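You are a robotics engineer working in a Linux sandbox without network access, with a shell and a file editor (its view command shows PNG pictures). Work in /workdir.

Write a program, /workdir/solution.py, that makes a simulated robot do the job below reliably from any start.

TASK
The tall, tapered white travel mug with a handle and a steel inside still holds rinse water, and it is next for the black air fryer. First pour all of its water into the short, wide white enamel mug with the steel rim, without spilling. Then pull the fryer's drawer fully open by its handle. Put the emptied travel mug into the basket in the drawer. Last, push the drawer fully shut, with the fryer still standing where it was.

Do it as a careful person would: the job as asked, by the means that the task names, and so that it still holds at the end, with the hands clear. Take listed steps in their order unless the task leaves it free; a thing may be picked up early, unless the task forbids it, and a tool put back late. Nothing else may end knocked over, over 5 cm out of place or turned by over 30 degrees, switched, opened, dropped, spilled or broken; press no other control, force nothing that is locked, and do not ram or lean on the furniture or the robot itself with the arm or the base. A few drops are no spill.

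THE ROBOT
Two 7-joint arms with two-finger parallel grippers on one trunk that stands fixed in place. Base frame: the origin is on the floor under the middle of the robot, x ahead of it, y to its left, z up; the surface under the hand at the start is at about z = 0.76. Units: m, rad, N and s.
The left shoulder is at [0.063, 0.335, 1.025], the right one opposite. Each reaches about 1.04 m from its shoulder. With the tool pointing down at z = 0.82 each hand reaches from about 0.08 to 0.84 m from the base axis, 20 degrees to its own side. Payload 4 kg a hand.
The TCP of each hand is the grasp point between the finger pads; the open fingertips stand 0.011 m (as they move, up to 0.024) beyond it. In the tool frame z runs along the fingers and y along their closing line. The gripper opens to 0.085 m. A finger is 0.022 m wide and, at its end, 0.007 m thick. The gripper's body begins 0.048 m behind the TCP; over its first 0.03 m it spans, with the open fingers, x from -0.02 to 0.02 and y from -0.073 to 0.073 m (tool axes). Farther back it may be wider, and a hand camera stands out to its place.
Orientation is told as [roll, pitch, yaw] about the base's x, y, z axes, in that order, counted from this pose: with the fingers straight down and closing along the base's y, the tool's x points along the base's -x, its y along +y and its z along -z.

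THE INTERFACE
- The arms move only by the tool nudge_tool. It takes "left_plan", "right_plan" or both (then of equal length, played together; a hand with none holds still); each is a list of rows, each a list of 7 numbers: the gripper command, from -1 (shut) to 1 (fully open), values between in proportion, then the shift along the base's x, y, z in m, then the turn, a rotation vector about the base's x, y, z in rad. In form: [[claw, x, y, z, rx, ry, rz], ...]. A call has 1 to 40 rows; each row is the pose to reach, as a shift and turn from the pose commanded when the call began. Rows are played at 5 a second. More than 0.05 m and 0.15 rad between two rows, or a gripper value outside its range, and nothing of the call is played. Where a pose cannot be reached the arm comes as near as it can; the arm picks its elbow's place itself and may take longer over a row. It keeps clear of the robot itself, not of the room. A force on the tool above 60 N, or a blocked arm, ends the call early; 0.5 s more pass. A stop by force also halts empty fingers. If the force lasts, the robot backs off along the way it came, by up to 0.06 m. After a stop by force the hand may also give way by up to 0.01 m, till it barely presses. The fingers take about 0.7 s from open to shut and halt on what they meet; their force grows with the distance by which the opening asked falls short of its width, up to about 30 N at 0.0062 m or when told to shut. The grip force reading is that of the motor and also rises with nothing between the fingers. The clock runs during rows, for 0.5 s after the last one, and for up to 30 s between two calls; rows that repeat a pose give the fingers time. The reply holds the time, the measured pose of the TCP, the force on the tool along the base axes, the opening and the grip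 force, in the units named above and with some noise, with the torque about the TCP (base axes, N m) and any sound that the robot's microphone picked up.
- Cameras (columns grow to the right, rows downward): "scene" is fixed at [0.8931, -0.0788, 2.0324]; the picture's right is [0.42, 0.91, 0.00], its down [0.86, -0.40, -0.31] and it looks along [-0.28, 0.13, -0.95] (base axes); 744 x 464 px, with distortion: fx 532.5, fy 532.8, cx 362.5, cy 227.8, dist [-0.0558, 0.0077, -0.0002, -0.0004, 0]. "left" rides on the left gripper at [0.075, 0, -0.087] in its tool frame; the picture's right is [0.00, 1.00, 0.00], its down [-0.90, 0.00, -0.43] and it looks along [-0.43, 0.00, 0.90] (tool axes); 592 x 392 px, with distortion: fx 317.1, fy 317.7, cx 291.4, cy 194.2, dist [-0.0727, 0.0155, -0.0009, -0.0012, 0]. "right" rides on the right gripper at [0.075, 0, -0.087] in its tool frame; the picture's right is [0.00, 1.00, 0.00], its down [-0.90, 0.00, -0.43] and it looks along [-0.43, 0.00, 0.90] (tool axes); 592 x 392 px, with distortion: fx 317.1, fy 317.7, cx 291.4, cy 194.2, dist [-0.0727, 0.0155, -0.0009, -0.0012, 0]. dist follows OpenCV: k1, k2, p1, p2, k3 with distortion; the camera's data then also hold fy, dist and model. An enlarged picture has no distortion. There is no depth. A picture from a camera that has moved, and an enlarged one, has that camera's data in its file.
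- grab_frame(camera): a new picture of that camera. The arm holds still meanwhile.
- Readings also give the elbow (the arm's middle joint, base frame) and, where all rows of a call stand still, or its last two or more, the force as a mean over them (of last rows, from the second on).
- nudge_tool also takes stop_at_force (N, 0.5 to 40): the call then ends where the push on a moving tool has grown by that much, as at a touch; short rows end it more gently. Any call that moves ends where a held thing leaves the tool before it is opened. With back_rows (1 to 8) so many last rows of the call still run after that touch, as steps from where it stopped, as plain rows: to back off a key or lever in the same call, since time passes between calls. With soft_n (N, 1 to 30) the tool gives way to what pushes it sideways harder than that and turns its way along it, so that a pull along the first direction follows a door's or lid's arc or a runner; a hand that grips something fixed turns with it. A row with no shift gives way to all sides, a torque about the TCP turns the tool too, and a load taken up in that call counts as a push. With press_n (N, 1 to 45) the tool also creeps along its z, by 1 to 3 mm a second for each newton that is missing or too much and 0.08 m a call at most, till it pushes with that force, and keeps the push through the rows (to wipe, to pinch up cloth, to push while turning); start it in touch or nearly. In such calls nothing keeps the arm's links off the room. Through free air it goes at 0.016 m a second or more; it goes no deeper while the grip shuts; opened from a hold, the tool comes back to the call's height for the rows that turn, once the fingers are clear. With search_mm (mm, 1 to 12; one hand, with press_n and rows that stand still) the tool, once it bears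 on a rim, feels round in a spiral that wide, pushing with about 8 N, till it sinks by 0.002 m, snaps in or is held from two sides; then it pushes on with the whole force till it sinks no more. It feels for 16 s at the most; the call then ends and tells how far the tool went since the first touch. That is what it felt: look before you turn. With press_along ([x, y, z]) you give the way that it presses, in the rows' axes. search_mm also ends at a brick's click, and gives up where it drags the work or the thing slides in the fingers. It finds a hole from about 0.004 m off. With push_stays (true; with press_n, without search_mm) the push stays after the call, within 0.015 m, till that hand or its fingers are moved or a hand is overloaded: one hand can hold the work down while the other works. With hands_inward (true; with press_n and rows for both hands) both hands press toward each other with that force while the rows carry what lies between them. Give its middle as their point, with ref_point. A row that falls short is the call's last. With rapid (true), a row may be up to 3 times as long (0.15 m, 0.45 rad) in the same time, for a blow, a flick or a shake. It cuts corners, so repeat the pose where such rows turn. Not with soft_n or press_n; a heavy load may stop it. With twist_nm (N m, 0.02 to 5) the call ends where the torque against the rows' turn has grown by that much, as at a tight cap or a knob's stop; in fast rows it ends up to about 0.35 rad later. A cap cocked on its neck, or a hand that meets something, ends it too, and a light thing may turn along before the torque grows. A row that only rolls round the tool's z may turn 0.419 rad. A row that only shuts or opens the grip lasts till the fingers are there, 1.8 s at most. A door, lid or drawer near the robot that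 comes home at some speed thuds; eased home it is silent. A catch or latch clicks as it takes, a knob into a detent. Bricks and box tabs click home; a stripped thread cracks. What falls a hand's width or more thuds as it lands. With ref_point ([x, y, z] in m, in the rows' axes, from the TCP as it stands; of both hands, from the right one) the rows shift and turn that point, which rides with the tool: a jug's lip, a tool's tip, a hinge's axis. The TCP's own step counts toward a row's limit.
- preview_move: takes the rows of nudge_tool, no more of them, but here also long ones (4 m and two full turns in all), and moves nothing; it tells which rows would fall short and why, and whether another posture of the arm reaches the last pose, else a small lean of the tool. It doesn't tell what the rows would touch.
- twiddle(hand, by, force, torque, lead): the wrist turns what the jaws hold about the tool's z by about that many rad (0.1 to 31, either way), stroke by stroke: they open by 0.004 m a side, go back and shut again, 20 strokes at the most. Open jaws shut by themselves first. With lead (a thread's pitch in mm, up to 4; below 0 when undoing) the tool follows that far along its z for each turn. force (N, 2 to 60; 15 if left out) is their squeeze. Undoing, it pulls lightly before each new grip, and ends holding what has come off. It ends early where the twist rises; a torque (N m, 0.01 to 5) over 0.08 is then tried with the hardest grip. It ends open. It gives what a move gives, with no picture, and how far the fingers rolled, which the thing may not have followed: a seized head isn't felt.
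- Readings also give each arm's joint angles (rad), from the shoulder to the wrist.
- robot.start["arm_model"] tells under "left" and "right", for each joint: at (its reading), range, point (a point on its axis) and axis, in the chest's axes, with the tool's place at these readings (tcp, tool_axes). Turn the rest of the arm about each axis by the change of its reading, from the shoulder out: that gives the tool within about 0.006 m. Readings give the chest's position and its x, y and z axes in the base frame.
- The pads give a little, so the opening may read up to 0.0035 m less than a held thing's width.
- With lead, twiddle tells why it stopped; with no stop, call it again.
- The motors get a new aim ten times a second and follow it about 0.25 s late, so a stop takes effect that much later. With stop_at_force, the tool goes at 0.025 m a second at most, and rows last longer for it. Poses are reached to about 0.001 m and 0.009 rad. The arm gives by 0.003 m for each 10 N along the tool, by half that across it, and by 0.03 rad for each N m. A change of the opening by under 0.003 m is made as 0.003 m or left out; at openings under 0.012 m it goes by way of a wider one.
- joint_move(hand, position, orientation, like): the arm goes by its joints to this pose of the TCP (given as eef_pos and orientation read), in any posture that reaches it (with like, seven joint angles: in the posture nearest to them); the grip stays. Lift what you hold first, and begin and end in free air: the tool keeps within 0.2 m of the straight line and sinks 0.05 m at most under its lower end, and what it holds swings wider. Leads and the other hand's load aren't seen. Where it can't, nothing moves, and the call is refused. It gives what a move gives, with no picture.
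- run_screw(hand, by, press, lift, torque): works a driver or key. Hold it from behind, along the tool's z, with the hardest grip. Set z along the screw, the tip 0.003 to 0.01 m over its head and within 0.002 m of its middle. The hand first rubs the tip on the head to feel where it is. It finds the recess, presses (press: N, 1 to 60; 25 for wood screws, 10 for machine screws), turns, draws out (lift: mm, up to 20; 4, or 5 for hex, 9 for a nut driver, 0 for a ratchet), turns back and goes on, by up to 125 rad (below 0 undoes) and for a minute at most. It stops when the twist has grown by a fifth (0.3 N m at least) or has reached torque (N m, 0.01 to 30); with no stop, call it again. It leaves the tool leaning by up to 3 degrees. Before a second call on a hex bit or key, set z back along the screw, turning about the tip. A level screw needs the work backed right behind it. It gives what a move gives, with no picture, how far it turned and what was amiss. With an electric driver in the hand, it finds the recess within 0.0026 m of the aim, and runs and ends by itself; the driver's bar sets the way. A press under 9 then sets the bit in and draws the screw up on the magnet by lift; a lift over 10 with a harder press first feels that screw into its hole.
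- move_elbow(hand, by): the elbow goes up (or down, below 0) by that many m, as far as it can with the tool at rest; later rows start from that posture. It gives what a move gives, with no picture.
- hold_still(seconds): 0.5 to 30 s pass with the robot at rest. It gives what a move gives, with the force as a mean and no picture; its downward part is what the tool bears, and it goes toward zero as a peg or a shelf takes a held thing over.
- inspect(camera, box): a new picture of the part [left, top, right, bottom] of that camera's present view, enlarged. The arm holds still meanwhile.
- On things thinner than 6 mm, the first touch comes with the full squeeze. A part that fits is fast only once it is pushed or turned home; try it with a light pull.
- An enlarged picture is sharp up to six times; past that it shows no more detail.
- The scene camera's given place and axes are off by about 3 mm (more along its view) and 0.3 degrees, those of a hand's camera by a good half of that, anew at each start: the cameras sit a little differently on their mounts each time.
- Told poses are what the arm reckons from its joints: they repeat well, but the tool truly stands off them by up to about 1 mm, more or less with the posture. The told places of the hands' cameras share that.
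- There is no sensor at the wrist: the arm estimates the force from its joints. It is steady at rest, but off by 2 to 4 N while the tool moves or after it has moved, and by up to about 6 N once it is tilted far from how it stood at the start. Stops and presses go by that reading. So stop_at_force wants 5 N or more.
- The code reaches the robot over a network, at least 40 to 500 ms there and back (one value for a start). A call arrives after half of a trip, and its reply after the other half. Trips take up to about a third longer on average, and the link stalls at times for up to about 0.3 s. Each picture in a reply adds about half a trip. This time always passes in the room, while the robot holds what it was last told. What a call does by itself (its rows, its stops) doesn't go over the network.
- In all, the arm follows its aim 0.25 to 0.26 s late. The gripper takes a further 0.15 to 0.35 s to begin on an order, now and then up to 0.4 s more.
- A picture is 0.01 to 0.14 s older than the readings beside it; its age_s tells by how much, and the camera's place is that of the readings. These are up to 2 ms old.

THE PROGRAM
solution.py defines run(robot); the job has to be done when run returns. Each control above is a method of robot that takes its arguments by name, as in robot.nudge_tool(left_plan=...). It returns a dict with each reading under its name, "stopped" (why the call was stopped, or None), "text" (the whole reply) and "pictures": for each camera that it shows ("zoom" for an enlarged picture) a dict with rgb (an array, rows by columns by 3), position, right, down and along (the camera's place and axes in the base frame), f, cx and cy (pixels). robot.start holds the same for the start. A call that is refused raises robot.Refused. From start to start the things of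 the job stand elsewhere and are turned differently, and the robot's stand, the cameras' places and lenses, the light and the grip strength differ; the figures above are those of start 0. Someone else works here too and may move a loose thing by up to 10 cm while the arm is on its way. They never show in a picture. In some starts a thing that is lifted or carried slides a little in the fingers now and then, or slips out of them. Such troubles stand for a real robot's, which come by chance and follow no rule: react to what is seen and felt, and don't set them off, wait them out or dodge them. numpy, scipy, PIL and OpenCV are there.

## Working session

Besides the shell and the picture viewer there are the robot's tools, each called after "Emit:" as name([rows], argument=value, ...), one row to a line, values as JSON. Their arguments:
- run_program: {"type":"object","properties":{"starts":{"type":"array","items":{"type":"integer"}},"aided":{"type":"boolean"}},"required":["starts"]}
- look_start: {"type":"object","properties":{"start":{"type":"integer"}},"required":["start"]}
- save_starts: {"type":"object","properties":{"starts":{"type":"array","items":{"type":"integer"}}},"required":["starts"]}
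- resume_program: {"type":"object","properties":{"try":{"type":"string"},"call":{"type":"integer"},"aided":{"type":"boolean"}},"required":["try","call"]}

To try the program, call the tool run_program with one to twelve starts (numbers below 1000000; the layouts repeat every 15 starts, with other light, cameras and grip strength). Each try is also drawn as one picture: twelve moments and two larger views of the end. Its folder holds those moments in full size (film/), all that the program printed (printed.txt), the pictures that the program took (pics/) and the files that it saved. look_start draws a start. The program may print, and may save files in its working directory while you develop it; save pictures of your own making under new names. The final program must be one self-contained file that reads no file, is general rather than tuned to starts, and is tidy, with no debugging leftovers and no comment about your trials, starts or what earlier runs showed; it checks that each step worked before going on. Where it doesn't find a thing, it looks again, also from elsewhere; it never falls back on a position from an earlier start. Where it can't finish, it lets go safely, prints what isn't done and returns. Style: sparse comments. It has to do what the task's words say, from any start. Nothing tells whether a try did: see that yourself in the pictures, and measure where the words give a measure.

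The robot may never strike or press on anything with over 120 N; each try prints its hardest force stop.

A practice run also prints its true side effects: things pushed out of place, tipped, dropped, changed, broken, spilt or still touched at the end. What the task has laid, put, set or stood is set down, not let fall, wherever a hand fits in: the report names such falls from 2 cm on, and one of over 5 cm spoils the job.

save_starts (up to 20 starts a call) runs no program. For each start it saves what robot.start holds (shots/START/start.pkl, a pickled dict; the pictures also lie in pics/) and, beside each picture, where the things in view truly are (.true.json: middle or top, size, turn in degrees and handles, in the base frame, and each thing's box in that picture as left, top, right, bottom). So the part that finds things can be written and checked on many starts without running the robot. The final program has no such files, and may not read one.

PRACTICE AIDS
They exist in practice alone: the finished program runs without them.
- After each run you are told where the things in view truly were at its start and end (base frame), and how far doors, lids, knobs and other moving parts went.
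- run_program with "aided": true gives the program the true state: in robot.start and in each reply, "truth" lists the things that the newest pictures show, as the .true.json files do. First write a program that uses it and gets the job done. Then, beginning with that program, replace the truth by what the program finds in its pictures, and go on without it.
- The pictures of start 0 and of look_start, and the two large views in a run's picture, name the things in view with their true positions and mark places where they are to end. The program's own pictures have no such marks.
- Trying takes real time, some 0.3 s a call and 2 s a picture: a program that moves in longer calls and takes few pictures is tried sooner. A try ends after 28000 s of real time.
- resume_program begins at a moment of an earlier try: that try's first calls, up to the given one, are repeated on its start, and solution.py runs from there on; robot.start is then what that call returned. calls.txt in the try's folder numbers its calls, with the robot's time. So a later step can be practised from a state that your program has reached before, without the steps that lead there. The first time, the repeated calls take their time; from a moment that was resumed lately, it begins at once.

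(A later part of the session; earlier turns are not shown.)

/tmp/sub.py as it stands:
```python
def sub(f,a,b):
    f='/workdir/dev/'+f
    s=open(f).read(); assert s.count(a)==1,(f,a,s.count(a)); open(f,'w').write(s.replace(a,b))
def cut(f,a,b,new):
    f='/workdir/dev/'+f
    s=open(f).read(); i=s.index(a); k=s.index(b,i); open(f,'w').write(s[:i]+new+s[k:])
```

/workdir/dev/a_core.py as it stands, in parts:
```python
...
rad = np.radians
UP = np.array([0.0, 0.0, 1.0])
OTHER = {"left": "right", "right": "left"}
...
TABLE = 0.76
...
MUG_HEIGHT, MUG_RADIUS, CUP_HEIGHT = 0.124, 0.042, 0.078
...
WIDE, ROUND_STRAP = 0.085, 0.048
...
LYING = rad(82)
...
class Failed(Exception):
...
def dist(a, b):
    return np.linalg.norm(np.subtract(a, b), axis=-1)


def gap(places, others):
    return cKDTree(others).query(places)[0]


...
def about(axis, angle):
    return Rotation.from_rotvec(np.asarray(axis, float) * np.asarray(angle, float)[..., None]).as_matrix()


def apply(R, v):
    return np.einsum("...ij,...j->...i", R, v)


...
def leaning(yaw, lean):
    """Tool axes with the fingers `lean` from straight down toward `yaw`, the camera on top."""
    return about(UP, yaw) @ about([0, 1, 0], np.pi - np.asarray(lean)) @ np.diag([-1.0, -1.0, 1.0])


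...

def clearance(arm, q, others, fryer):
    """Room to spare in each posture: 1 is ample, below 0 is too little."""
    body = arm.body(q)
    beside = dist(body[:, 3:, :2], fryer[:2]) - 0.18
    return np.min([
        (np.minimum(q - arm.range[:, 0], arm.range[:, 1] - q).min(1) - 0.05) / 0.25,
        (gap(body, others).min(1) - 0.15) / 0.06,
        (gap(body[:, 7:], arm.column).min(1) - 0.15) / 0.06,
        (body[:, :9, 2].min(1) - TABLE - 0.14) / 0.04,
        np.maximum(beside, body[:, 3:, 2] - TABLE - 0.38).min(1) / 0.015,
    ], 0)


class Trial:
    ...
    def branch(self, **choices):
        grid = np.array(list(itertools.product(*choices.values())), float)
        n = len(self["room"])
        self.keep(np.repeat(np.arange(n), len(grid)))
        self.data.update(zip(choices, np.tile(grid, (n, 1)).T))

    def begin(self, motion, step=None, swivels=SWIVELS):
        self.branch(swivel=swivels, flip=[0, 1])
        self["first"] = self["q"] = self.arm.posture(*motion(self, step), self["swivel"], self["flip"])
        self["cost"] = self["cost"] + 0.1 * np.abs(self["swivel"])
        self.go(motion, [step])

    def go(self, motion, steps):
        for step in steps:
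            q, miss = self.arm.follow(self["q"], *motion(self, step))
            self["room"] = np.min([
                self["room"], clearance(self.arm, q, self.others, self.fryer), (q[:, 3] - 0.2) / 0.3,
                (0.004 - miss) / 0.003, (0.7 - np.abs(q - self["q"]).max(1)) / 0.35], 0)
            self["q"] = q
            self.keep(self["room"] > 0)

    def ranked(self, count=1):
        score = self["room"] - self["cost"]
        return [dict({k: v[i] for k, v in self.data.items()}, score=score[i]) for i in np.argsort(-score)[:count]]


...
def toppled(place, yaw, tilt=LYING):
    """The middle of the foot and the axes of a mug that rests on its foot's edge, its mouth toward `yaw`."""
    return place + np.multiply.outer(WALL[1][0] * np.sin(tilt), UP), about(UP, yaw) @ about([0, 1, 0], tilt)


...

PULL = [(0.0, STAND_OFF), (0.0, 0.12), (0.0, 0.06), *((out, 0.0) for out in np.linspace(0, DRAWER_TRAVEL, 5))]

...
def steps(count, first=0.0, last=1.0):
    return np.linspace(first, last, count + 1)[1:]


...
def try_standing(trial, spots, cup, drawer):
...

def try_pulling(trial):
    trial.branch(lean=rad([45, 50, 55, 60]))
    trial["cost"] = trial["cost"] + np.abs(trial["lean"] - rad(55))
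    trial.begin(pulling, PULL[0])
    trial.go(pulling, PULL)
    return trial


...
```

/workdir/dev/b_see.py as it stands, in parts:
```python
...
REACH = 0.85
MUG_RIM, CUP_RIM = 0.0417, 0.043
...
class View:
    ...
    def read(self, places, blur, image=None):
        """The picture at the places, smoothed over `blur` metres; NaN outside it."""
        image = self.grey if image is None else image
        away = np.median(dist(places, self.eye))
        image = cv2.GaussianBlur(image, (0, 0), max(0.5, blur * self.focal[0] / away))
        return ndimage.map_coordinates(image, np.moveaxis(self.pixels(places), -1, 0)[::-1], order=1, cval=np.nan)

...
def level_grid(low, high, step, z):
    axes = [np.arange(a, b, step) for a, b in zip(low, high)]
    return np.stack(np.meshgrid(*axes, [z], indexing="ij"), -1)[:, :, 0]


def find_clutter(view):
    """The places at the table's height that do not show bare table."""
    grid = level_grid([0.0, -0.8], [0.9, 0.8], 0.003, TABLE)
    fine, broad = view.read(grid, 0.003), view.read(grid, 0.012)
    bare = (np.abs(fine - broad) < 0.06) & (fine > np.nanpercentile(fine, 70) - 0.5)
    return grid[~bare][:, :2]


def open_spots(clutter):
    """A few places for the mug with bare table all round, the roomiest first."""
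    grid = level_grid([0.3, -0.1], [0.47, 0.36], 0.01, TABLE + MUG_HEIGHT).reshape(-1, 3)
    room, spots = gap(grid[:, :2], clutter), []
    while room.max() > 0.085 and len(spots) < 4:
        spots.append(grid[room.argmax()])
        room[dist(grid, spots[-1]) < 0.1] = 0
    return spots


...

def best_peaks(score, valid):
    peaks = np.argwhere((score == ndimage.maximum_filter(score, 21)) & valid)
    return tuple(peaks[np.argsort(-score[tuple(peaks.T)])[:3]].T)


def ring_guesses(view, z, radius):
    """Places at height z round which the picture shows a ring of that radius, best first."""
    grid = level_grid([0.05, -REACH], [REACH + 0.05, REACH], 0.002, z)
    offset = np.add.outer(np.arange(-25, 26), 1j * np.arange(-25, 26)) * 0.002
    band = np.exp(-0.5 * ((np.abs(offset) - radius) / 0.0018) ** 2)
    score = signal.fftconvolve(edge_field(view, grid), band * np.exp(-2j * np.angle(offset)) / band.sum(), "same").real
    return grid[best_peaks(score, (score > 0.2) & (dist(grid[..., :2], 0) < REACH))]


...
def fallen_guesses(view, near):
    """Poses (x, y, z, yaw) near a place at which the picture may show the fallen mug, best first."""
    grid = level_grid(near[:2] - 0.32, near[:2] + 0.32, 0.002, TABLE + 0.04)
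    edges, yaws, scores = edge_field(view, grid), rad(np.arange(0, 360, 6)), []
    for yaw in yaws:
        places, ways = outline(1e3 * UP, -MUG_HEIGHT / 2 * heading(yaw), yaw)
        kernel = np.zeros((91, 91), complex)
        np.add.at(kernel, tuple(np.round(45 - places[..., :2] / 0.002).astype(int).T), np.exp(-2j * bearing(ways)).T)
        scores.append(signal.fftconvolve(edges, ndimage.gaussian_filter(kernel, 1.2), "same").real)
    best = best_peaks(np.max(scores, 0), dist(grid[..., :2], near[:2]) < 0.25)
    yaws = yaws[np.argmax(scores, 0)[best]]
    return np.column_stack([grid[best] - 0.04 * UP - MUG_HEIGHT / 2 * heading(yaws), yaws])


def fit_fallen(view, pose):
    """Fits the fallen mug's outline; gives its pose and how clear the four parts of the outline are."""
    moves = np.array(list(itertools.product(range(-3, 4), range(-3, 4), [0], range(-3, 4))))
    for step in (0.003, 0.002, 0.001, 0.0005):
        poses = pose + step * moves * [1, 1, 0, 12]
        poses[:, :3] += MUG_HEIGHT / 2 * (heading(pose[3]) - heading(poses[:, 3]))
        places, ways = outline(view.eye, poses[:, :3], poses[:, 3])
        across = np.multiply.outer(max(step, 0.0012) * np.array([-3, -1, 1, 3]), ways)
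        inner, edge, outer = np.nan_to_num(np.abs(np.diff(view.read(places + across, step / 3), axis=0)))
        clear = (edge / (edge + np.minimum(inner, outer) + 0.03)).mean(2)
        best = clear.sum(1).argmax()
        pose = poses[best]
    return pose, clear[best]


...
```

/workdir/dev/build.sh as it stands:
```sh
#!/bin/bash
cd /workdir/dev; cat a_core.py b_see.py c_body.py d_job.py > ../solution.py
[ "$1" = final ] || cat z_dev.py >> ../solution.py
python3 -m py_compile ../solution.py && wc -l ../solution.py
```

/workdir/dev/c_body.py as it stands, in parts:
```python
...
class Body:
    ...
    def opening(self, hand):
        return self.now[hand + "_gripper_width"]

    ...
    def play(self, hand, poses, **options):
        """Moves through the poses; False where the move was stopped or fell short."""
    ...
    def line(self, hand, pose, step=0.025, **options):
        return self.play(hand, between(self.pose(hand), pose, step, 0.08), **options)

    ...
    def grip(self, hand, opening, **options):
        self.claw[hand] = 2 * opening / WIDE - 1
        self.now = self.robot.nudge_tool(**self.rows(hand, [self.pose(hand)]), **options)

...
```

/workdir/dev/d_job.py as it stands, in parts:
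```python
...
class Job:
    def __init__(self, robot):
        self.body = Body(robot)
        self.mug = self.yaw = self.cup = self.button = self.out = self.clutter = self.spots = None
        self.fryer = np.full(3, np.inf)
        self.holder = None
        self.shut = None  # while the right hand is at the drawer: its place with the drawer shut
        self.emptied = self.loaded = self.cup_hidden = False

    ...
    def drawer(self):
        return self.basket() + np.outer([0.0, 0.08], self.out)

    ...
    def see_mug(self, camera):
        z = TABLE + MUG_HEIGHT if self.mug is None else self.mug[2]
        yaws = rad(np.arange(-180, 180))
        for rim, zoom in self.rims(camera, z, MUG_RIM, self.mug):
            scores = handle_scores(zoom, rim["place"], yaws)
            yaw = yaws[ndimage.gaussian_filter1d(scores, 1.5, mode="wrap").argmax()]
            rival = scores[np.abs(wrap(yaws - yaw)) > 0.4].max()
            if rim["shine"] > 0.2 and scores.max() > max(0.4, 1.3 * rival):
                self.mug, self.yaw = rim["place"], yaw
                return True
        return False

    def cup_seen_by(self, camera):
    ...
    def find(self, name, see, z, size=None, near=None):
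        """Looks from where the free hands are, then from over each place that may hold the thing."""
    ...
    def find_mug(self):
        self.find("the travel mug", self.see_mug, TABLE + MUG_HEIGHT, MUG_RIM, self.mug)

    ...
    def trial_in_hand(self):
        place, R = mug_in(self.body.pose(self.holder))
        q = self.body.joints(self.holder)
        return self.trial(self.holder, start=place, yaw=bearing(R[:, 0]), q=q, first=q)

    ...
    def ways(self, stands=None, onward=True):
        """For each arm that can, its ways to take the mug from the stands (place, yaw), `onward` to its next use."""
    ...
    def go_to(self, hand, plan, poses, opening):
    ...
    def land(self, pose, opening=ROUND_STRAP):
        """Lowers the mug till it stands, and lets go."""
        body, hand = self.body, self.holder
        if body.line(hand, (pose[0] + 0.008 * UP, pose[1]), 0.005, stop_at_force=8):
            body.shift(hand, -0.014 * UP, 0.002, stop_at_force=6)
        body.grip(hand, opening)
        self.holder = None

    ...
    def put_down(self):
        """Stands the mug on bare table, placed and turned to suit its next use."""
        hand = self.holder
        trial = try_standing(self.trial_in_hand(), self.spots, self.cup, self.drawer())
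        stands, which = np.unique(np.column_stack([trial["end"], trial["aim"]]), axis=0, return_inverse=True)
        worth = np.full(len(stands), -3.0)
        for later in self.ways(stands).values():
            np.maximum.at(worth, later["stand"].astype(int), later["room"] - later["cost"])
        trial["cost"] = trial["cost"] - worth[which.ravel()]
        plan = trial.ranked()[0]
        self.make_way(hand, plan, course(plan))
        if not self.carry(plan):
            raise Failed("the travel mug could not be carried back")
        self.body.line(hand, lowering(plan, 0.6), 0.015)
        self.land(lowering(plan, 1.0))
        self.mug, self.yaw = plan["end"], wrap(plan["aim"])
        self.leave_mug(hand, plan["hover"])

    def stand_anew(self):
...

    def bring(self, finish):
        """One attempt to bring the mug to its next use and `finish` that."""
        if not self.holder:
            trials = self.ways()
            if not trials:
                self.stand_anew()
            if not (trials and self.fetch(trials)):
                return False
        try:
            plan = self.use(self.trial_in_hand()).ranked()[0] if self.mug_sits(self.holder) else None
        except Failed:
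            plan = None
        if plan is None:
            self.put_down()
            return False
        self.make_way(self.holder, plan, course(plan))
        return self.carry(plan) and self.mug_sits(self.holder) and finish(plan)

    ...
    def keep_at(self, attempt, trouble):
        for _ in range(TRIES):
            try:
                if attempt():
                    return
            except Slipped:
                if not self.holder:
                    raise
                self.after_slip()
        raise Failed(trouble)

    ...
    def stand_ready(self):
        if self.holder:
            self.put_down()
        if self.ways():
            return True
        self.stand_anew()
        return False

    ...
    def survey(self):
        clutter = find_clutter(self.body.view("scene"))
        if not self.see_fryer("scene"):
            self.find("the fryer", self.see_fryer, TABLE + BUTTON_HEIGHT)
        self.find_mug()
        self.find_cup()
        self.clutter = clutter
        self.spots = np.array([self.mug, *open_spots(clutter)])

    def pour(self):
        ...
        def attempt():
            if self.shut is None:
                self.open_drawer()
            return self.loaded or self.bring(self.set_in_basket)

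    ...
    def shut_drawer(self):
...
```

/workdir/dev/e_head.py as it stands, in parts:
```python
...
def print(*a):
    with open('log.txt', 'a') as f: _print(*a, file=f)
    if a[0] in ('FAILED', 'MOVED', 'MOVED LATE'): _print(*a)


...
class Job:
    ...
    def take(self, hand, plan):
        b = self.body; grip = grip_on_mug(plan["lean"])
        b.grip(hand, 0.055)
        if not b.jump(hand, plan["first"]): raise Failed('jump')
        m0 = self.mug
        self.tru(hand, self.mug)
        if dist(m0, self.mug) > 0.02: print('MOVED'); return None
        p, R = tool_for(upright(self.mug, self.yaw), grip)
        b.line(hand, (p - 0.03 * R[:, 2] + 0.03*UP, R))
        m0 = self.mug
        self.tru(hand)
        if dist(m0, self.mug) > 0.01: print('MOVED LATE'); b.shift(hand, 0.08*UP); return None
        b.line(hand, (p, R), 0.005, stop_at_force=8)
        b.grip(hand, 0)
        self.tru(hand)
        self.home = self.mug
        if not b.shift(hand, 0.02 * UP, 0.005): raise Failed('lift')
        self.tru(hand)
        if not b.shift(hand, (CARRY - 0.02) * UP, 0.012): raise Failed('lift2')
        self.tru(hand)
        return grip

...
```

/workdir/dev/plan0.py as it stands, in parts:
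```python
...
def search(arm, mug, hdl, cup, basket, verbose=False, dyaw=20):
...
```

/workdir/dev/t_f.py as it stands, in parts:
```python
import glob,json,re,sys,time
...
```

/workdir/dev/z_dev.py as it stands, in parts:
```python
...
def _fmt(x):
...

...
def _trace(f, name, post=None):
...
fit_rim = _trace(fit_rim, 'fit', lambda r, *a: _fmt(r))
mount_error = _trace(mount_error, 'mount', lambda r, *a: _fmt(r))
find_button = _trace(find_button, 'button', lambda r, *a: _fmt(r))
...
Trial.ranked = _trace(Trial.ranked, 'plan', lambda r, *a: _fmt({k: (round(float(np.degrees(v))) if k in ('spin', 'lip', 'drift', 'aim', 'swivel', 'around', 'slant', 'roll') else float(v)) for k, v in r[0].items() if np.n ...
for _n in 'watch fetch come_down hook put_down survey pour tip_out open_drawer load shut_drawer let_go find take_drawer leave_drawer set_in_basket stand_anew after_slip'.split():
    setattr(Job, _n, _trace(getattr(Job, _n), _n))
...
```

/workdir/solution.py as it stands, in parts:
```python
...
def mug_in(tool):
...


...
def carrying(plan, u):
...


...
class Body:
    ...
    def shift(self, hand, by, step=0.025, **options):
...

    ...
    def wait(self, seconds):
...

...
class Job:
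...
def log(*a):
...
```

View /tmp/s.png

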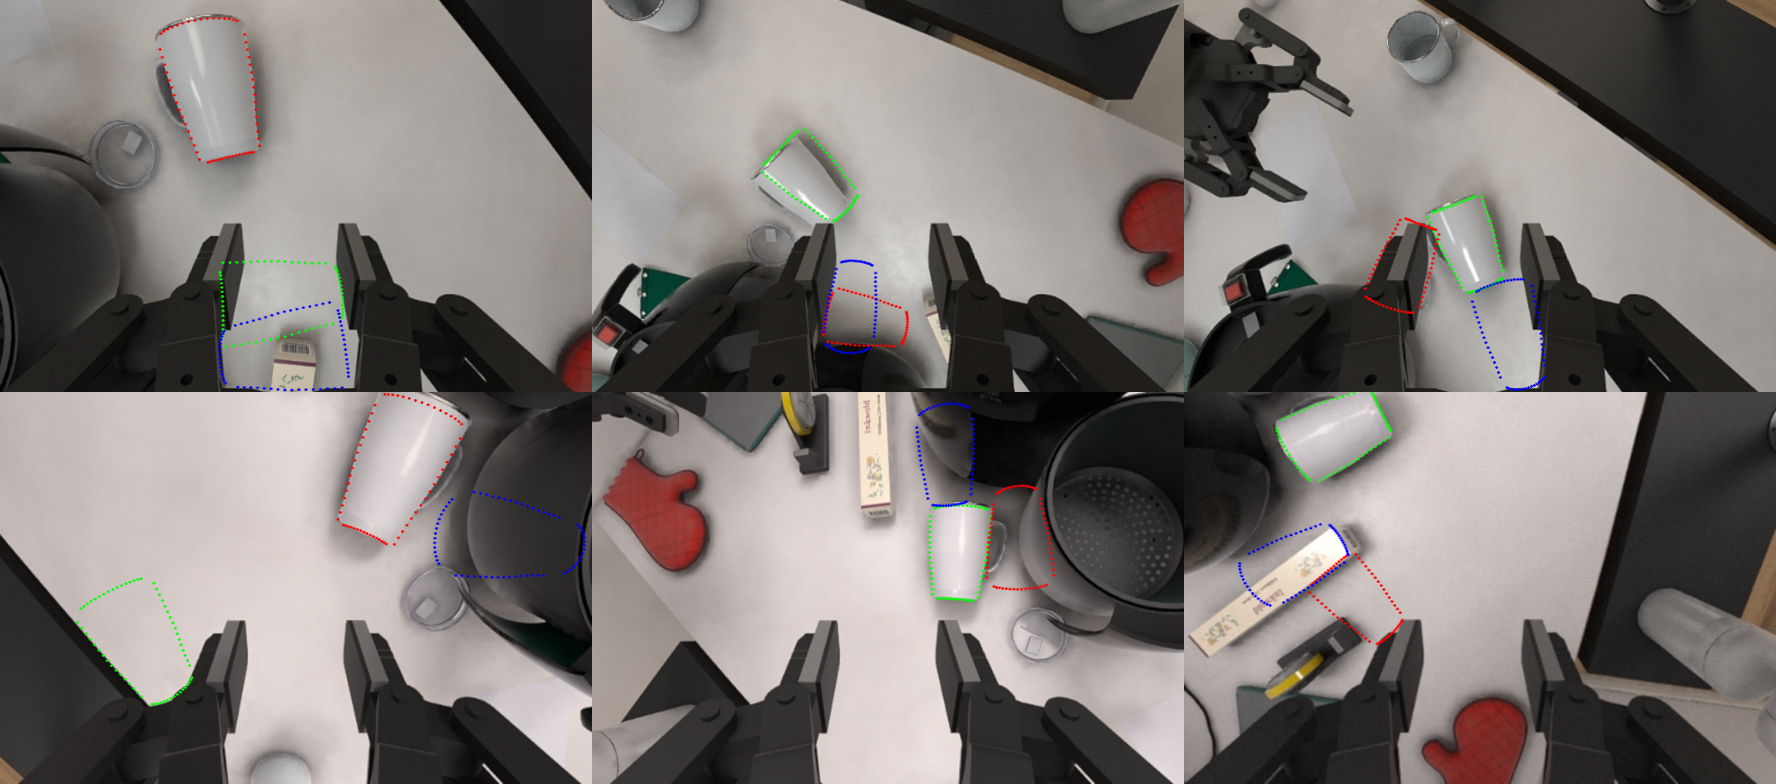

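```bash
cd /workdir/dev; export OMP_NUM_THREADS=1
python3 - <<'E'
exec(open('/tmp/sub.py').read())
# seeing
sub('b_see.py','''def best_peaks(score, valid):
    peaks = np.argwhere((score == ndimage.maximum_filter(score, 21)) & valid)
    return tuple(peaks[np.argsort(-score[tuple(peaks.T)])[:3]].T)''','''def best_peaks(score, valid, count):
    peaks = np.argwhere((score == ndimage.maximum_filter(score, 21)) & valid)
    return tuple(peaks[np.argsort(-score[tuple(peaks.T)])[:count]].T)''')
sub('b_see.py','''(dist(grid[..., :2], 0) < REACH))]''','''(dist(grid[..., :2], 0) < REACH), 3)]''')
sub('b_see.py','''near[:2]) < 0.25)
    yaws''','''near[:2]) < 0.25, 8)
    yaws''')
sub('b_see.py','''    return pose, clear[best]
''','''    inside = view.read((places[best, 0] + 2 * places[best, 2]) / 3, 0.002), view.read((2 * places[best, 0] + places[best, 2]) / 3, 0.002)
    return pose, clear[best] * (np.min(inside) > np.percentile(view.grey, 90) - 0.6)
''')
cut('b_see.py','def find_clutter','def open_spots','''TABLE_GRID = level_grid([0.0, -0.8], [0.9, 0.8], 0.003, TABLE)


def bare_table(view):
    fine, broad = view.read(TABLE_GRID, 0.003), view.read(TABLE_GRID, 0.012)
    return (np.abs(fine - broad) < 0.06) & (fine > np.nanpercentile(fine, 70) - 0.5)


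''')
sub('b_see.py','''    return spots
''','''    return np.reshape(spots, (-1, 3))
''')
# core
sub('a_core.py','def clearance(arm, q, others, fryer):','def clearance(arm, q, others, fryer, lowest=0.14):')
sub('a_core.py','TABLE - 0.14) / 0.04','TABLE - lowest) / 0.04')
sub('a_core.py','''    def go(self, motion, steps):''','''    def go(self, motion, steps, **limits):''')
sub('a_core.py','''clearance(self.arm, q, self.others, self.fryer), (q''','''clearance(self.arm, q, self.others, self.fryer, **limits), (q''')
sub('a_core.py','''PULL = [''','''def righting(plan, stage):
    """Clasps the fallen mug near its foot (stage 1), lifts (2), carries (3), rights (4), lowers (5) and leaves it.

    Clasped `reversed`, which keeps the hand away from the mouth's end, it is only laid down elsewhere."""
    rise, moved, turned, back = (np.interp(stage, range(8), course) for course in (
        [0.17, 0, 0.1, 0.1, 0.04, 0, 0, 0.16], [0, 0, 0, 1, 1, 1, 1, 1],
        [0, 0, 0, 0, 1, 1, 1, 1], [0, 0, 0, 0, 0, 0, 0.08, 0.08]))
    place = plan["place"] + moved * (plan["end"] - plan["place"]) + rise * UP
    foot, R = toppled(place, plan["yaw"] + moved * plan["spin"], LYING * (1 - turned * (1 - plan["reversed"])))
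    tool = R @ leaning(0.0, rad(75 + 20 * plan["reversed"])) @ about(UP, np.pi * plan["reversed"])
    return foot + apply(R, np.array([-0.004, 0.0, 0.035])) - back * tool[..., 2], tool


PULL = [''')
sub('a_core.py','''def try_pulling(trial):''','''def try_righting(trial, spots, clutter):
    trial.branch(reversed=[0, 1])
    trial["end"], trial["spin"] = trial["place"], 0 * trial["yaw"]
    trial.begin(righting, 0)
    trial.go(righting, steps(6, 0, 2))
    trial.branch(spot=range(len(spots)), spin=rad(np.arange(-195, 200, 15)))
    trial["end"] = spots[trial["spot"].astype(int)] - MUG_HEIGHT * UP
    trial["cost"] = trial["cost"] + 1.5 * trial["reversed"] + 0.04 * np.abs(trial["spin"])
    trial.go(righting, steps(16, 2, 3))
    trial.go(righting, steps(12, 3, 6), lowest=0.05)
    hand = trial.arm.body(trial["q"])[:, 8:12]
    trial["room"] = np.minimum(trial["room"], (gap(hand[..., :2], clutter).min(1) - 0.055) / 0.04)
    trial.go(righting, steps(3, 6, 7), lowest=0.05)
    return trial


def try_pulling(trial):''')
# job
f='d_job.py'
sub(f,'''self.out = self.clutter = self.spots = None''','''self.out = self.home = self.fallen = None
        self.bare = np.zeros(TABLE_GRID.shape[:2], bool)''')
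sub(f,'''                self.mug, self.yaw = rim["place"], yaw
                return True
        return False
''','''                self.mug, self.yaw, self.fallen = rim["place"], yaw, None
                return True
        return False

    def see_fallen(self, camera):
        view = self.body.view(camera)
        for guess in fallen_guesses(view, self.mug):
            pose, clear = fit_fallen(view, guess)
            if clear.min() > 0.5 and clear.mean() > 0.65:
                self.mug, self.fallen = pose[:3] + MUG_HEIGHT * UP, pose
                return True
        return False

    def clutter(self):
        """Where the table has never been seen bare, or the enamel mug stands."""
        self.bare |= bare_table(self.body.view("scene"))
        return TABLE_GRID[~self.bare | (dist(TABLE_GRID[..., :2], self.cup[:2]) < 0.07)][:, :2]
''')
sub(f,'''        self.find("the travel mug", self.see_mug, TABLE + MUG_HEIGHT, MUG_RIM, self.mug)''','''        def see(camera):
            return self.see_mug(camera) or self.emptied and self.see_fallen(camera)

        self.find("the travel mug", see, TABLE + MUG_HEIGHT, MUG_RIM, self.mug)''')
sub(f,'''        trial = try_standing(self.trial_in_hand(), self.spots, self.cup, self.drawer())''','''        spots = np.vstack([self.home, open_spots(self.clutter())])
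        trial = try_standing(self.trial_in_hand(), spots, self.cup, self.drawer())''')
sub(f,'''        clutter = find_clutter(self.body.view("scene"))
''','''        self.bare = bare_table(self.body.view("scene"))
''')
sub(f,'''        self.clutter = clutter
        self.spots = np.array([self.mug, *open_spots(clutter)])
''','''        self.home = self.mug
''')
sub(f,'''    def bring(self, finish):''','''    def stand_up(self):
        if self.shut is not None:
            self.shut_drawer()
        body, plans, clutter = self.body, {}, self.clutter()
        for hand in OTHER:
            with contextlib.suppress(Failed):
                trial = self.trial(hand, place=self.fallen[:3], yaw=self.fallen[3])
                plans[hand] = try_righting(trial, open_spots(clutter), clutter).ranked()[0]
        if not plans:
            raise Failed("neither arm can take the fallen travel mug")
        hand, plan = max(plans.items(), key=lambda item: item[1]["score"])
        self.go_to(hand, plan, [righting(plan, stage) for stage in steps(28, 0, 7)], WIDE)
        if self.clasp(hand, plan):
            if not body.play(hand, [righting(plan, stage) for stage in steps(72, 1, 4.6)]):
                raise Failed("the fallen travel mug could not be stood up")
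            self.land(righting(plan, 5), WIDE)
            self.mug = plan["end"] + MUG_HEIGHT * UP
            body.play(hand, [righting(plan, stage) for stage in steps(16, 5, 7)])
        else:
            body.grip(hand, WIDE)
            body.line(hand, righting(plan, 0))
        self.find_mug()

    def clasp(self, hand, plan):
        for stage, step in ((0.55, 0.02), (1.0, 0.005)):
            pose, clear = fit_fallen(self.body.view(hand), np.append(plan["place"], plan["yaw"]))
            if clear[::2].min() < 0.45:
                return False
            plan["place"], plan["yaw"] = pose[:3], pose[3]
            if not self.body.line(hand, righting(plan, stage), step, stop_at_force=8):
                return False
        self.body.grip(hand, 0.0)
        self.holder = hand if 0.062 < self.body.opening(hand) < 0.08 else None
        return bool(self.holder)

    def bring(self, finish):''')
sub(f,'''                if attempt():
                    return''','''                if self.fallen is not None:
                    self.stand_up()
                elif attempt():
                    return''')
sub(f,'''        if self.ways():
            return True
        self.stand_anew()
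        return False''','''        elif self.ways():
            return True
        else:
            self.stand_anew()
        return False''')
sub('z_dev.py',"stand_anew after_slip","stand_anew after_slip stand_up clasp")
sub('z_dev.py',"mount_error = _trace","fit_fallen = _trace(fit_fallen, 'fallen', lambda r, *a: _fmt(r))\nmount_error = _trace")
E
python3 t_f.py | awk -F'|' '{o=""; for(i=1;i<=NF;i++) if ($i !~ /\[0 0 0 0\]/) o=o"|"$i; print substr($1,1,9) o}' | cut -c1-230; grep -n 'tip_out\|> put_down' ../runs/023_start*/log.txt; grep -B3 '> put_down' ../runs/023_start*/log.txt | grep '#' | cut -c1-100
```

```text
116_left.| 0.499 0.075 -120 [77 78 84 78] | 0.638 0.244  151 [17 34 73 60] 0.6
121_left.| 0.498 0.076 -119 [83 78 76 81] | 0.644 0.239  151 [17 75 76 10] 0.6
126_right|126_right 0.594 0.213 -101 [75 50 10 20] | 0.576 -0.005   92 [16 35 70 27] | 0.593 -0.058  103 [36 45 53 21] 0.6
129_scene| 0.500 0.079 -120 [61 65 33 61] | 0.244 0.255  -77 [27 43 83  5] 0.6
132_left.|132_left. 0.475 0.081 -117 [55 47 42 57] | 0.649 0.240  -88 [67 20 17 72] 
137_right
143_left.|143_left. 0.495 0.071 -119 [79 75 75 73] | 0.553 0.195 -125 [10 82 65 52] 0.6
147_right| 0.247 -0.034   77 [88 43 18 13] 
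153_right
156_left.
159_left.|159_left. 0.427 -0.034   55 [87 56 29 36] | 0.613 0.271  -71 [60 85 17 31] 
164_right
169_right|169_right 0.583 0.015   78 [14 44 84  0] 
174_left.| 0.620 -0.051 -162 [16 76 49 15] 
177_left.|177_left. 0.498 0.072 -118 [72 80 64 79] 
181_right
130_right|130_right 0.268 0.080   75 [95 91  8  9] | 0.553 0.105   36 [80 71 71 21] 
134_left.
136_right|136_right 0.270 0.079   78 [93 91  8 10] | 0.553 0.105   36 [81 73 71 21] 
140_scene|140_scene 0.535 0.094   33 [34 28 47 67] 
150_left.| 0.544 0.100   36 [74 22 55 71] 
154_right|154_right 0.557 0.108   35 [59 77 73 75] 
160_right
164_left.| 0.593 0.030  -91 [57 48 38 26] 0.6
169_right| 0.550 -0.058 -160 [ 9 58 10  4] | 0.510 0.064 -150 [12 35  7  5] 0.6
173_left.
176_left.|176_left. 0.562 0.108   35 [82 78 65 64] | 0.610 0.293   36 [75 69 34 32] 0.6
182_right|182_right 0.599 0.314   46 [39 65 84 32] | 0.722 0.340 -128 [48 32 84 36] 0.6
186_right
189_left.
193_left.| 0.660 0.163 -152 [40 79 50 28] 
198_right
../runs/023_start11/log.txt:70:> tip_out
../runs/023_start11/log.txt:84:< tip_out True 0.3s
../runs/023_start11/log.txt:87:> put_down
../runs/023_start8/log.txt:77:> tip_out
../runs/023_start8/log.txt:91:< tip_out True 0.3s
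../runs/023_start8/log.txt:94:> put_down
../runs/023_start9/log.txt:78:> tip_out
../runs/023_start9/log.txt:92:< tip_out True 0.3s
../runs/023_start9/log.txt:95:> put_down
```

```bash
cd /workdir/dev; cat > e13.py <<'E'

TRIES = 30
_carry = Job.carry
def _c(self, plan, back=False):
    if not hasattr(self, 'rng'): self.rng = np.random.default_rng(int(self.home[0] * 1e5) + SEED); self.drops = DROPS
    if self.emptied and self.drops and (self.shut is not None or self.rng.random() < 0.6):
        self.drops -= 1; b, h = self.body, self.holder
        u = self.rng.uniform(*URANGE) if self.shut is not None else self.rng.uniform(0.8, 1.0)
        b.play(h, [carrying(plan, x) for x in steps(int(20 * u) + 1, 0, u)])
        log('DROP', u, mug_in(b.pose(h))[0])
        b.grip(h, 0.016); b.wait(1.0); b.grip(h, 0.0)
        b.shift(h, 0.002 * UP)
        return b.play(h, [carrying(plan, x) for x in steps(12, u, 1)])
    return _carry(self, plan, back)
Job.carry = _c
SEED, DROPS, URANGE = 0, 3, (0.0, 0.3)
E
./build.sh; cat e13.py >> ../solution.py
```

```text
1361 ../solution.py
```

Emit:
run_program(starts=[0,7], aided=true)

```text
start 0: the program ran to its end; ended at 246 s after 115 calls; force stops 0; side effects: none; picture: runs/024_start0/film.png
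truly, at the start (base frame, m): travel mug middle [0.369, 0.175, 0.822], turned 158.0 degrees; enamel mug middle [0.341, -0.292, 0.799], turned -171.0 degrees; air fryer drawer middle [0.853, 0.206, 0.864], slid to 0.0 (shut 0.0, open 0.235)
truly, at the end (base frame, m): travel mug middle [0.881, 0.276, 0.87], turned 138.0 degrees; enamel mug middle [0.341, -0.292, 0.799], turned -171.0 degrees; air fryer drawer middle [0.853, 0.206, 0.864], slid to 0.0 (shut 0.0, open 0.235); button guard middle [0.819, 0.13, 0.956], slid to 0.0 (shut 0.0, open 0.022); basket release button middle [0.82, 0.131, 0.95], slid to -0.0 (shut 0.0, open 0.005); green silicone wrap middle [0.816, -0.051, 0.762], its own corners [[0.88, -0.151, 0.766], [0.864, 0.058, 0.766], [0.752, 0.049, 0.766], [0.769, -0.16, 0.766]], 100% lying open; basket catch middle [0.84, 0.176, 0.941], slid to -0.0 (shut 0.0, open 0.012); air fryer timer dial middle [0.846, 0.191, 1.045], turned to 0.0 degrees (shut 0.0, open 300.0); green silicone wrap hasp middle [0.807, 0.059, 0.774], turned to 128.0 degrees (shut 0.0, open -80.0); tumbler lid middle [0.642, 0.038, 0.768], turned -70.0 degrees; green silicone wrap hook bar middle [0.825, -0.166, 0.764], turned 95.0 degrees; green silicone wrap latch bar middle [0.807, 0.061, 0.764], turned 95.0 degrees; heat tape piece middle [0.889, -0.13, 0.76], turned -42.0 degrees; teal silicone wrap hasp middle [0.923, -0.087, 0.775], turned to 124.0 degrees (shut 0.0, open -80.0); teal silicone wrap latch bar middle [0.923, -0.088, 0.765], turned -89.0 degrees; teal silicone wrap middle [0.921, 0.023, 0.763], its own corners [[0.859, 0.126, 0.766], [0.863, -0.082, 0.768], [0.982, -0.079, 0.766], [0.978, 0.128, 0.766]], 100% lying open
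truly, parts that move: air fryer drawer slides from 0 (shut) to 235 (open) mm: 0 at the start, 0 to 235 on the way, 0 at the end; air fryer timer dial turns from 0 (shut) to 300 (open) degrees: 0 at the start, 0 to 0 on the way, 0 at the end; button guard slides from 0 (shut) to 22 (open) mm: 0 at the start, 0 to 0 on the way, 0 at the end; basket release button slides from 0 (shut) to 5 (open) mm: -0 at the start, -0 to -0 on the way, -0 at the end; air fryer temperature dial turns from 0 (shut) to 240 (open) degrees: 0 at the start, 0 to 0 on the way, 0 at the end; green silicone wrap hasp turns from 0 (shut) to -80 (open) degrees: 128 at the start, 128 to 128 on the way, 128 at the end; teal silicone wrap hasp turns from 0 (shut) to -80 (open) degrees: 124 at the start, 124 to 124 on the way, 124 at the end; basket catch slides from 0 (shut) to 12 (open) mm: -0 at the start, -0 to -0 on the way, -0 at the end
Done.

start 7: the program ran to its end; ended at 221 s after 139 calls; force stops 0; side effects: none; picture: runs/024_start7/film.png
truly, at the start (base frame, m): travel mug middle [0.349, -0.1, 0.822], turned -63.0 degrees; enamel mug middle [0.287, -0.355, 0.799], turned -162.0 degrees; air fryer drawer middle [0.803, 0.206, 0.864], slid to 0.0 (shut 0.0, open 0.235)
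truly, at the end (base frame, m): travel mug middle [0.839, 0.286, 0.87], turned 139.0 degrees; enamel mug middle [0.287, -0.355, 0.799], turned -162.0 degrees; air fryer drawer middle [0.803, 0.206, 0.864], slid to 0.0001 (shut 0.0, open 0.235); button guard middle [0.77, 0.129, 0.956], slid to 0.0 (shut 0.0, open 0.022); basket release button middle [0.77, 0.131, 0.95], slid to -0.0 (shut 0.0, open 0.005); basket catch middle [0.79, 0.176, 0.941], slid to -0.0 (shut 0.0, open 0.012); green silicone wrap middle [0.766, -0.051, 0.762], its own corners [[0.83, -0.151, 0.766], [0.814, 0.058, 0.766], [0.702, 0.049, 0.766], [0.719, -0.16, 0.766]], 100% lying open; air fryer timer dial middle [0.797, 0.191, 1.045], turned to 0.0 degrees (shut 0.0, open 300.0); green silicone wrap hasp middle [0.757, 0.059, 0.774], turned to 128.0 degrees (shut 0.0, open -80.0); green silicone wrap hook bar middle [0.775, -0.166, 0.764], turned 95.0 degrees; tumbler lid middle [0.592, 0.038, 0.768], turned -70.0 degrees; green silicone wrap latch bar middle [0.757, 0.061, 0.764], turned 95.0 degrees; teal silicone wrap hasp middle [0.873, -0.087, 0.775], turned to 124.0 degrees (shut 0.0, open -80.0); teal silicone wrap latch bar middle [0.873, -0.088, 0.765], turned -89.0 degrees; teal silicone wrap middle [0.871, 0.023, 0.763], its own corners [[0.809, 0.126, 0.766], [0.813, -0.082, 0.768], [0.932, -0.079, 0.766], [0.928, 0.128, 0.766]], 100% lying open; air fryer temperature dial middle [0.819, 0.239, 1.066], turned to 0.0 degrees (shut 0.0, open 240.0)
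truly, parts that move: air fryer drawer slides from 0 (shut) to 235 (open) mm: 0 at the start, 0 to 235 on the way, 0.1 at the end; air fryer timer dial turns from 0 (shut) to 300 (open) degrees: 0 at the start, 0 to 0 on the way, 0 at the end; air fryer temperature dial turns from 0 (shut) to 240 (open) degrees: 0 at the start, 0 to 0 on the way, 0 at the end; button guard slides from 0 (shut) to 22 (open) mm: 0 at the start, 0 to 0 on the way, 0 at the end; basket release button slides from 0 (shut) to 5 (open) mm: -0 at the start, -0 to -0 on the way, -0 at the end; green silicone wrap hasp turns from 0 (shut) to -80 (open) degrees: 128 at the start, 128 to 128 on the way, 128 at the end; tape drum turns from 0 (shut) to 360 (open) degrees: -0 at the start, -0 to -0 on the way, -0 at the end; teal silicone wrap hasp turns from 0 (shut) to -80 (open) degrees: 124 at the start, 124 to 124 on the way, 124 at the end
Done.
```

```bash
cd /workdir; for s in 0 7; do grep -A5 DROP runs/024_start$s/log.txt | cut -c1-170; grep -c after_slip runs/024_start$s/log.txt; done
```

```text
DROP 0.15014867041639848 [0.39923446 0.15706651 1.05587224]
  # 90 194.1 nudge left [0.353, 0.1398, 1.0097] F [-0.4, -0.1, -2.0] w 0.0157  
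  # 91 195.9 hold_ right [0.7087, -0.1183, 0.9014] F [-2.2, 3.4, -3.9] w 0.0352  
  # 92 197.4 nudge left [0.3531, 0.1398, 1.0094] F [-0.4, -1.2, -1.5] w 0.0128  
  # 93 198.5 nudge left [0.3531, 0.14, 1.0118] F [0.4, -1.1, -2.1] w 0.0128  
  # 94 201.8 nudge left [0.7521, 0.0926, 1.0459] F [-1.3, -0.9, -2.4] w 0.0128  
0
DROP 0.8311645359391449 [0.41883588 0.15516556 0.98340187]
  # 47 69.2 nudge right [0.4374, 0.1023, 0.9458] F [-0.7, -1.6, -1.9] w 0.0156  
  # 48 70.7 hold_ right [0.4374, 0.1023, 0.9458] F [-0.8, -1.7, -1.8] w 0.0156  
  # 49 72.6 nudge right [0.4373, 0.1024, 0.9466] F [-0.4, -1.9, 0.1] w 0.0132  
  # 50 73.4 nudge right [0.4372, 0.1021, 0.9482] F [-0.4, -2.3, -1.8] w 0.0132  
  # 51 76.4 nudge right [0.4583, 0.1511, 0.9476] F [0.0, -0.8, -2.7] w 0.0132  
--
DROP 0.23960899808833186 [0.40192684 0.12518927 1.0974702 ]
  # 114 177.2 nudge left [0.4039, 0.0806, 1.047] F [-1.0, 0.1, -3.9] w 0.0161  
  # 115 178.7 hold_ right [0.6631, -0.1127, 0.9017] F [0.6, 0.8, 1.2] w 0.0353  
  # 116 180.1 nudge left [0.4039, 0.0808, 1.0466] F [-0.7, -0.2, -1.7] w 0.0137  
  # 117 180.8 nudge left [0.404, 0.0806, 1.0488] F [0.5, -1.1, -4.0] w 0.0137  
  # 118 186.2 nudge left [0.7056, 0.0966, 1.0464] F [0.4, 2.0, -1.8] w 0.0137  
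0
```

```bash
cd /workdir/dev; sed -i 's/b.grip(h, 0.016)/b.grip(h, self.rng.uniform(0.02, 0.026))/; s/= 0, 3, (0.0, 0.3)/= 0, 4, (0.0, 0.3)/' e13.py; ./build.sh; cat e13.py >> ../solution.py
cat > dr.py <<'E'
import sys,glob,re
for d in sorted(glob.glob('/workdir/runs/%s_start%s'%(sys.argv[1],sys.argv[2] if len(sys.argv)>2 else '*'))):
    print('==',d.split('/')[-1]); o=[]; last=''
    for l in open(d+'/log.txt'):
        l=l.strip()
        m=re.search(r'\(t \[(\S+), (\S+), (\S+)\] \S+ (\d+)\)',l)
        if m:
            t='[%.2f %.2f %.3f t%s]'%(*map(float,m.groups()[:3]),m.group(4))
            if t!=last and o and (m.group(4)!='0' or 't0' not in last or o[-1].startswith('\nDROP')): o.append(t)
            last=t
        if l.startswith('DROP'): o.append('\nDROP %.2f'%float(l.split()[1])); last=''
        elif 'FAILED' in l: o.append(l[2:])
        elif 'stopped' in l: o.append('#%s:%s'%(l.split()[1],l.split('): ')[1][:22]))
        elif re.match(r'> (stand_up|clasp|shut_drawer|open_drawer|stand_anew|put_down|set_in_basket|let_go)',l): o.append(l[2:])
        elif re.match(r'< clasp',l): o.append(l.split()[2]+'(%s)'%w)
        elif l.startswith('> watch'): o.append('w')
        elif l.startswith('< plan') and 'reversed' in l: o.append('{r%s rev%s}'%(re.search(r'room=(\S+)',l)[1][:4],re.search(r'reversed=(\d)',l)[1]))
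        elif l.startswith('< fallen'):
            c=eval(re.findall(r'\[.*?\]',l)[1])
            if min(c)>.4 or o[-1].startswith(('clasp','f')): o.append('f'+'/'.join('%d'%(100*x) for x in c))
        m=re.search(r' w (\S+)',l)
        if m: w=m[1]
    print(' '.join(o))
E
```

```text
1361 ../solution.py
```

Emit:
run_program(starts=[7], aided=true)

```text
start 7: the program ran to its end; ended at 343 s after 356 calls; force stops 0; side effects: none; picture: runs/025_start7/film.png
truly, at the start (base frame, m): travel mug middle [0.349, -0.1, 0.822], turned -63.0 degrees; enamel mug middle [0.287, -0.355, 0.799], turned -162.0 degrees; air fryer drawer middle [0.803, 0.206, 0.864], slid to 0.0 (shut 0.0, open 0.235)
truly, at the end (base frame, m): travel mug middle [0.836, 0.285, 0.87], turned 139.0 degrees; enamel mug middle [0.287, -0.355, 0.799], turned -162.0 degrees; air fryer drawer middle [0.803, 0.206, 0.864], slid to 0.0001 (shut 0.0, open 0.235); button guard middle [0.77, 0.13, 0.956], slid to 0.0 (shut 0.0, open 0.022); basket release button middle [0.771, 0.131, 0.95], slid to -0.0 (shut 0.0, open 0.005); basket catch middle [0.79, 0.176, 0.941], slid to -0.0 (shut 0.0, open 0.012); green silicone wrap middle [0.766, -0.051, 0.762], its own corners [[0.83, -0.151, 0.766], [0.814, 0.058, 0.766], [0.702, 0.049, 0.766], [0.719, -0.16, 0.766]], 100% lying open; air fryer timer dial middle [0.797, 0.192, 1.045], turned to 0.0 degrees (shut 0.0, open 300.0); green silicone wrap hasp middle [0.757, 0.059, 0.774], turned to 128.0 degrees (shut 0.0, open -80.0); tumbler lid middle [0.592, 0.038, 0.768], turned -70.0 degrees; green silicone wrap hook bar middle [0.775, -0.166, 0.764], turned 95.0 degrees; green silicone wrap latch bar middle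 [0.757, 0.061, 0.764], turned 95.0 degrees; teal silicone wrap hasp middle [0.873, -0.087, 0.775], turned to 124.0 degrees (shut 0.0, open -80.0); teal silicone wrap latch bar middle [0.873, -0.088, 0.765], turned -89.0 degrees; air fryer temperature dial middle [0.819, 0.239, 1.066], turned to 0.0 degrees (shut 0.0, open 240.0); teal silicone wrap middle [0.871, 0.023, 0.763], its own corners [[0.809, 0.126, 0.766], [0.813, -0.082, 0.768], [0.932, -0.079, 0.766], [0.928, 0.128, 0.766]], 100% lying open
truly, parts that move: air fryer drawer slides from 0 (shut) to 235 (open) mm: 0 at the start, 0 to 235 on the way, 0.1 at the end; air fryer timer dial turns from 0 (shut) to 300 (open) degrees: 0 at the start, 0 to 0 on the way, 0 at the end; air fryer temperature dial turns from 0 (shut) to 240 (open) degrees: 0 at the start, 0 to 0 on the way, 0 at the end; button guard slides from 0 (shut) to 22 (open) mm: 0 at the start, 0 to 0 on the way, 0 at the end; basket release button slides from 0 (shut) to 5 (open) mm: -0 at the start, -0 to -0 on the way, -0 at the end; green silicone wrap hasp turns from 0 (shut) to -80 (open) degrees: 128 at the start, 128 to 128 on the way, 128 at the end; tape drum turns from 0 (shut) to 360 (open) degrees: -0 at the start, -0 to -0 on the way, -0 at the end; teal silicone wrap hasp turns from 0 (shut) to -80 (open) degrees: 124 at the start, 124 to 124 on the way, 124 at the end
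Done.
```

```bash
cd /workdir; python3 dev/dr.py 025
```

```text
== 025_start7
w [0.34 -0.08 0.900 t1] [0.34 -0.08 0.985 t1] w [0.27 -0.40 0.984 t1] [0.26 -0.42 0.958 t37] [0.27 -0.40 0.985 t1] open_drawer put_down w 
DROP 0.99 put_down FAILED the right hand lost its hold [0.21 0.15 0.849 t83] w f82/56/78/69 stand_up {r0.87 rev0} clasp right f0/0/0/0 False(0.0852) f85/53/75/70 stand_up {r0.87 rev0} clasp right f0/0/0/0 False(0.0852) f79/56/81/67 stand_up {r0.87 rev0} clasp right f0/0/0/0 False(0.0852) f83/53/77/70 stand_up {r0.86 rev0} clasp right f0/0/0/0 False(0.0852) f85/54/76/69 stand_up {r0.87 rev0} clasp right f0/0/0/0 False(0.0852) f85/55/74/69 stand_up {r0.87 rev0} clasp right f0/0/0/0 False(0.0852) f83/54/76/69 stand_up {r0.86 rev0} clasp right f0/0/0/0 False(0.0852) f79/56/79/67 stand_up {r0.87 rev0} clasp right f0/0/0/0 False(0.0852) f84/54/75/70 stand_up {r0.86 rev0} clasp right f0/0/0/0 False(0.0852) f84/56/78/68 stand_up {r0.87 rev0} clasp right f0/0/0/0 False(0.0852) f81/58/81/66 stand_up {r0.87 rev0} clasp right f0/0/0/0 False(0.0852) f81/57/75/71 stand_up {r0.86 rev0} clasp right f0/0/0/0 False(0.0852) f82/51/77/70 stand_up {r0.86 rev0} clasp right f0/0/0/0 False(0.0852) f83/55/74/70 stand_up {r0.86 rev0} clasp right f0/0/0/0 False(0.0852) f82/56/75/70 stand_up {r0.86 rev0} clasp right f0/0/0/0 False(0.0852) f82/57/79/65 stand_up {r0.87 rev0} clasp right f0/0/0/0 False(0.0852) f80/60/81/67 stand_up {r0.87 rev0} clasp right f0/0/0/0 False(0.0852) f82/55/80/67 stand_up {r0.87 rev0} clasp right f0/0/0/0 False(0.0852) f83/53/77/70 stand_up {r0.86 rev0} clasp right f0/0/0/0 False(0.0852) f85/51/78/70 stand_up {r0.87 rev0} clasp right f0/0/0/0 False(0.0852) f84/53/75/70 stand_up {r0.86 rev0} clasp right f80/25/71/0 f0/0/0/0 False(0.0852) f83/55/79/65 stand_up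 {r0.87 rev0} clasp right f78/32/75/0 f0/0/0/0 False(0.0852) f82/55/74/70 stand_up {r0.86 rev0} clasp right f80/30/73/0 f0/0/0/0 False(0.0852) f82/59/74/71 stand_up {r0.86 rev0} clasp right f81/29/69/0 f49/23/82/0 True(0.0744) #293:the force on the tool  [0.41 -0.10 0.884 t0] #314:the force on the tool  [0.41 -0.10 0.900 t1] [0.41 -0.10 0.985 t1] 
DROP 0.05 [0.76 0.05 1.098 t22] set_in_basket #339:the force on the tool  w [0.76 0.06 0.932 t0] shut_drawer w
```

```bash
cd /workdir; grep -n -A16 '> clasp' runs/025_start7/log.txt | tail -32 | cut -c1-190; ls runs/025_start7/pics/*.png | xargs -n1 basename | grep -v zoom | tail -32 | tr '\n' ' '
```

```text
641-  # 275 197.2 nudge right [0.2254, 0.1835, 0.8767] F [-0.6, -1.0, -0.3] w 0.0852  
642-  # 276 grab right ((t [0.2142, 0.1524, 0.849] -0.384 83) (e [0.3008, -0.3505, 0.838] 0.314 0))
643-< fallen ([0.237, 0.2049, 0.76, 4.1528] [0.0, 0.0, 0.0, 0.0]) 0.1s
644-< clasp False 0.2s
645-  # 277 198.2 nudge right [0.2255, 0.1834, 0.8769] F [-0.5, -1.1, -0.1] w 0.0852  
646-  # 278 199.6 nudge right [0.2252, 0.1837, 0.9701] F [1.0, -0.6, 0.3] w 0.0852  
647-> find the travel mug
648-  # 279 grab left ((t [0.2142, 0.1524, 0.849] -0.384 83) (e [0.3008, -0.3505, 0.838] 0.314 0))
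649-  # 280 insp left 
650-< fit {place=[0.2552, 0.1923, 0.884] beyond=0.003 share=0.367 shine=-0.287} 0.0s
651-  # 281 insp left 
652-< fit {place=[0.2363, 0.2161, 0.884] beyond=-0.024 share=0.367 shine=-0.318} 0.0s
653-  # 282 grab left ((t [0.2142, 0.1524, 0.849] -0.384 83) (e [0.3008, -0.3505, 0.838] 0.314 0))
654-< fallen ([0.1124, 0.0529, 0.76, -0.024] [0.0, 0.0, 0.0, 0.0]) 0.1s
--
662:> clasp right
663-  # 285 grab right ((t [0.2142, 0.1524, 0.849] -0.384 83) (e [0.3008, -0.3505, 0.838] 0.314 0))
664-< fallen ([0.2417, 0.2119, 0.76, 4.1828] [0.8136000037193298, 0.29660001397132874, 0.6952000260353088, 0.0]) 0.1s
665-  # 286 206.4 nudge right [0.2246, 0.1826, 0.8764] F [0.4, -1.2, -0.2] w 0.0852  
666-  # 287 grab right ((t [0.2142, 0.1524, 0.849] -0.384 83) (e [0.3008, -0.3505, 0.838] 0.314 0))
667-< fallen ([0.2399, 0.2106, 0.76, 4.1708] [0.49399998784065247, 0.23389999568462372, 0.8248000144958496, 0.0]) 0.1s
668-  # 288 210.4 nudge right [0.2222, 0.182, 0.8] F [0.2, -1.1, -0.3] w 0.0852  
669-  # 289 212.2 nudge right [0.2224, 0.1815, 0.8002] F [-1.4, -0.7, -0.6] w 0.0744  
670-< clasp True 0.2s
671-  # 290 220.8 nudge right [0.3863, -0.0758, 0.8991] F [0.6, -0.4, -2.2] w 0.0744  
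672-  # 291 227.8 nudge right [0.4127, -0.1023, 0.8117] F [-0.2, -1.5, -1.7] w 0.0744  
673-  # 292 228.7 nudge right [0.4131, -0.1034, 0.8023] F [-0.3, -2.6, -2.6] w 0.0744  
674-  # 293 231.0 nudge right [0.4132, -0.1035, 0.7926] F [-0.1, -3.2, 0.1] w 0.0744 stopped in row 8 (right hand): the force on the tool changed by as much as was asked; the commanded pose 
675-  # 294 232.2 nudge right [0.4132, -0.1035, 0.7926] F [-0.2, -3.1, 0.0] w 0.0852  
676-  # 295 235.9 nudge right [0.4656, -0.1584, 0.9761] F [-0.3, -1.7, -0.7] w 0.0852  
677-> find the travel mug
678-  # 296 grab left ((t [0.4105, -0.1014, 0.884] -1.484 0) (e [0.3008, -0.3505, 0.838] 0.314 0))
253_scene.png 255_right.png 258_left.png 261_left.png 262_scene.png 264_right.png 266_right.png 269_left.png 272_left.png 273_scene.png 275_right.png 277_right.png 280_left.png 283_left.png 284_scene.png 286_right.png 288_right.png 291_left.png 294_left.png 295_scene.png 297_right.png 299_right.png 310_left.png 324_right.png 336_left.png 339_left.png 342_left.png 345_left.png 347_left.png 355_left.png 364_left.png 376_right.png 
```

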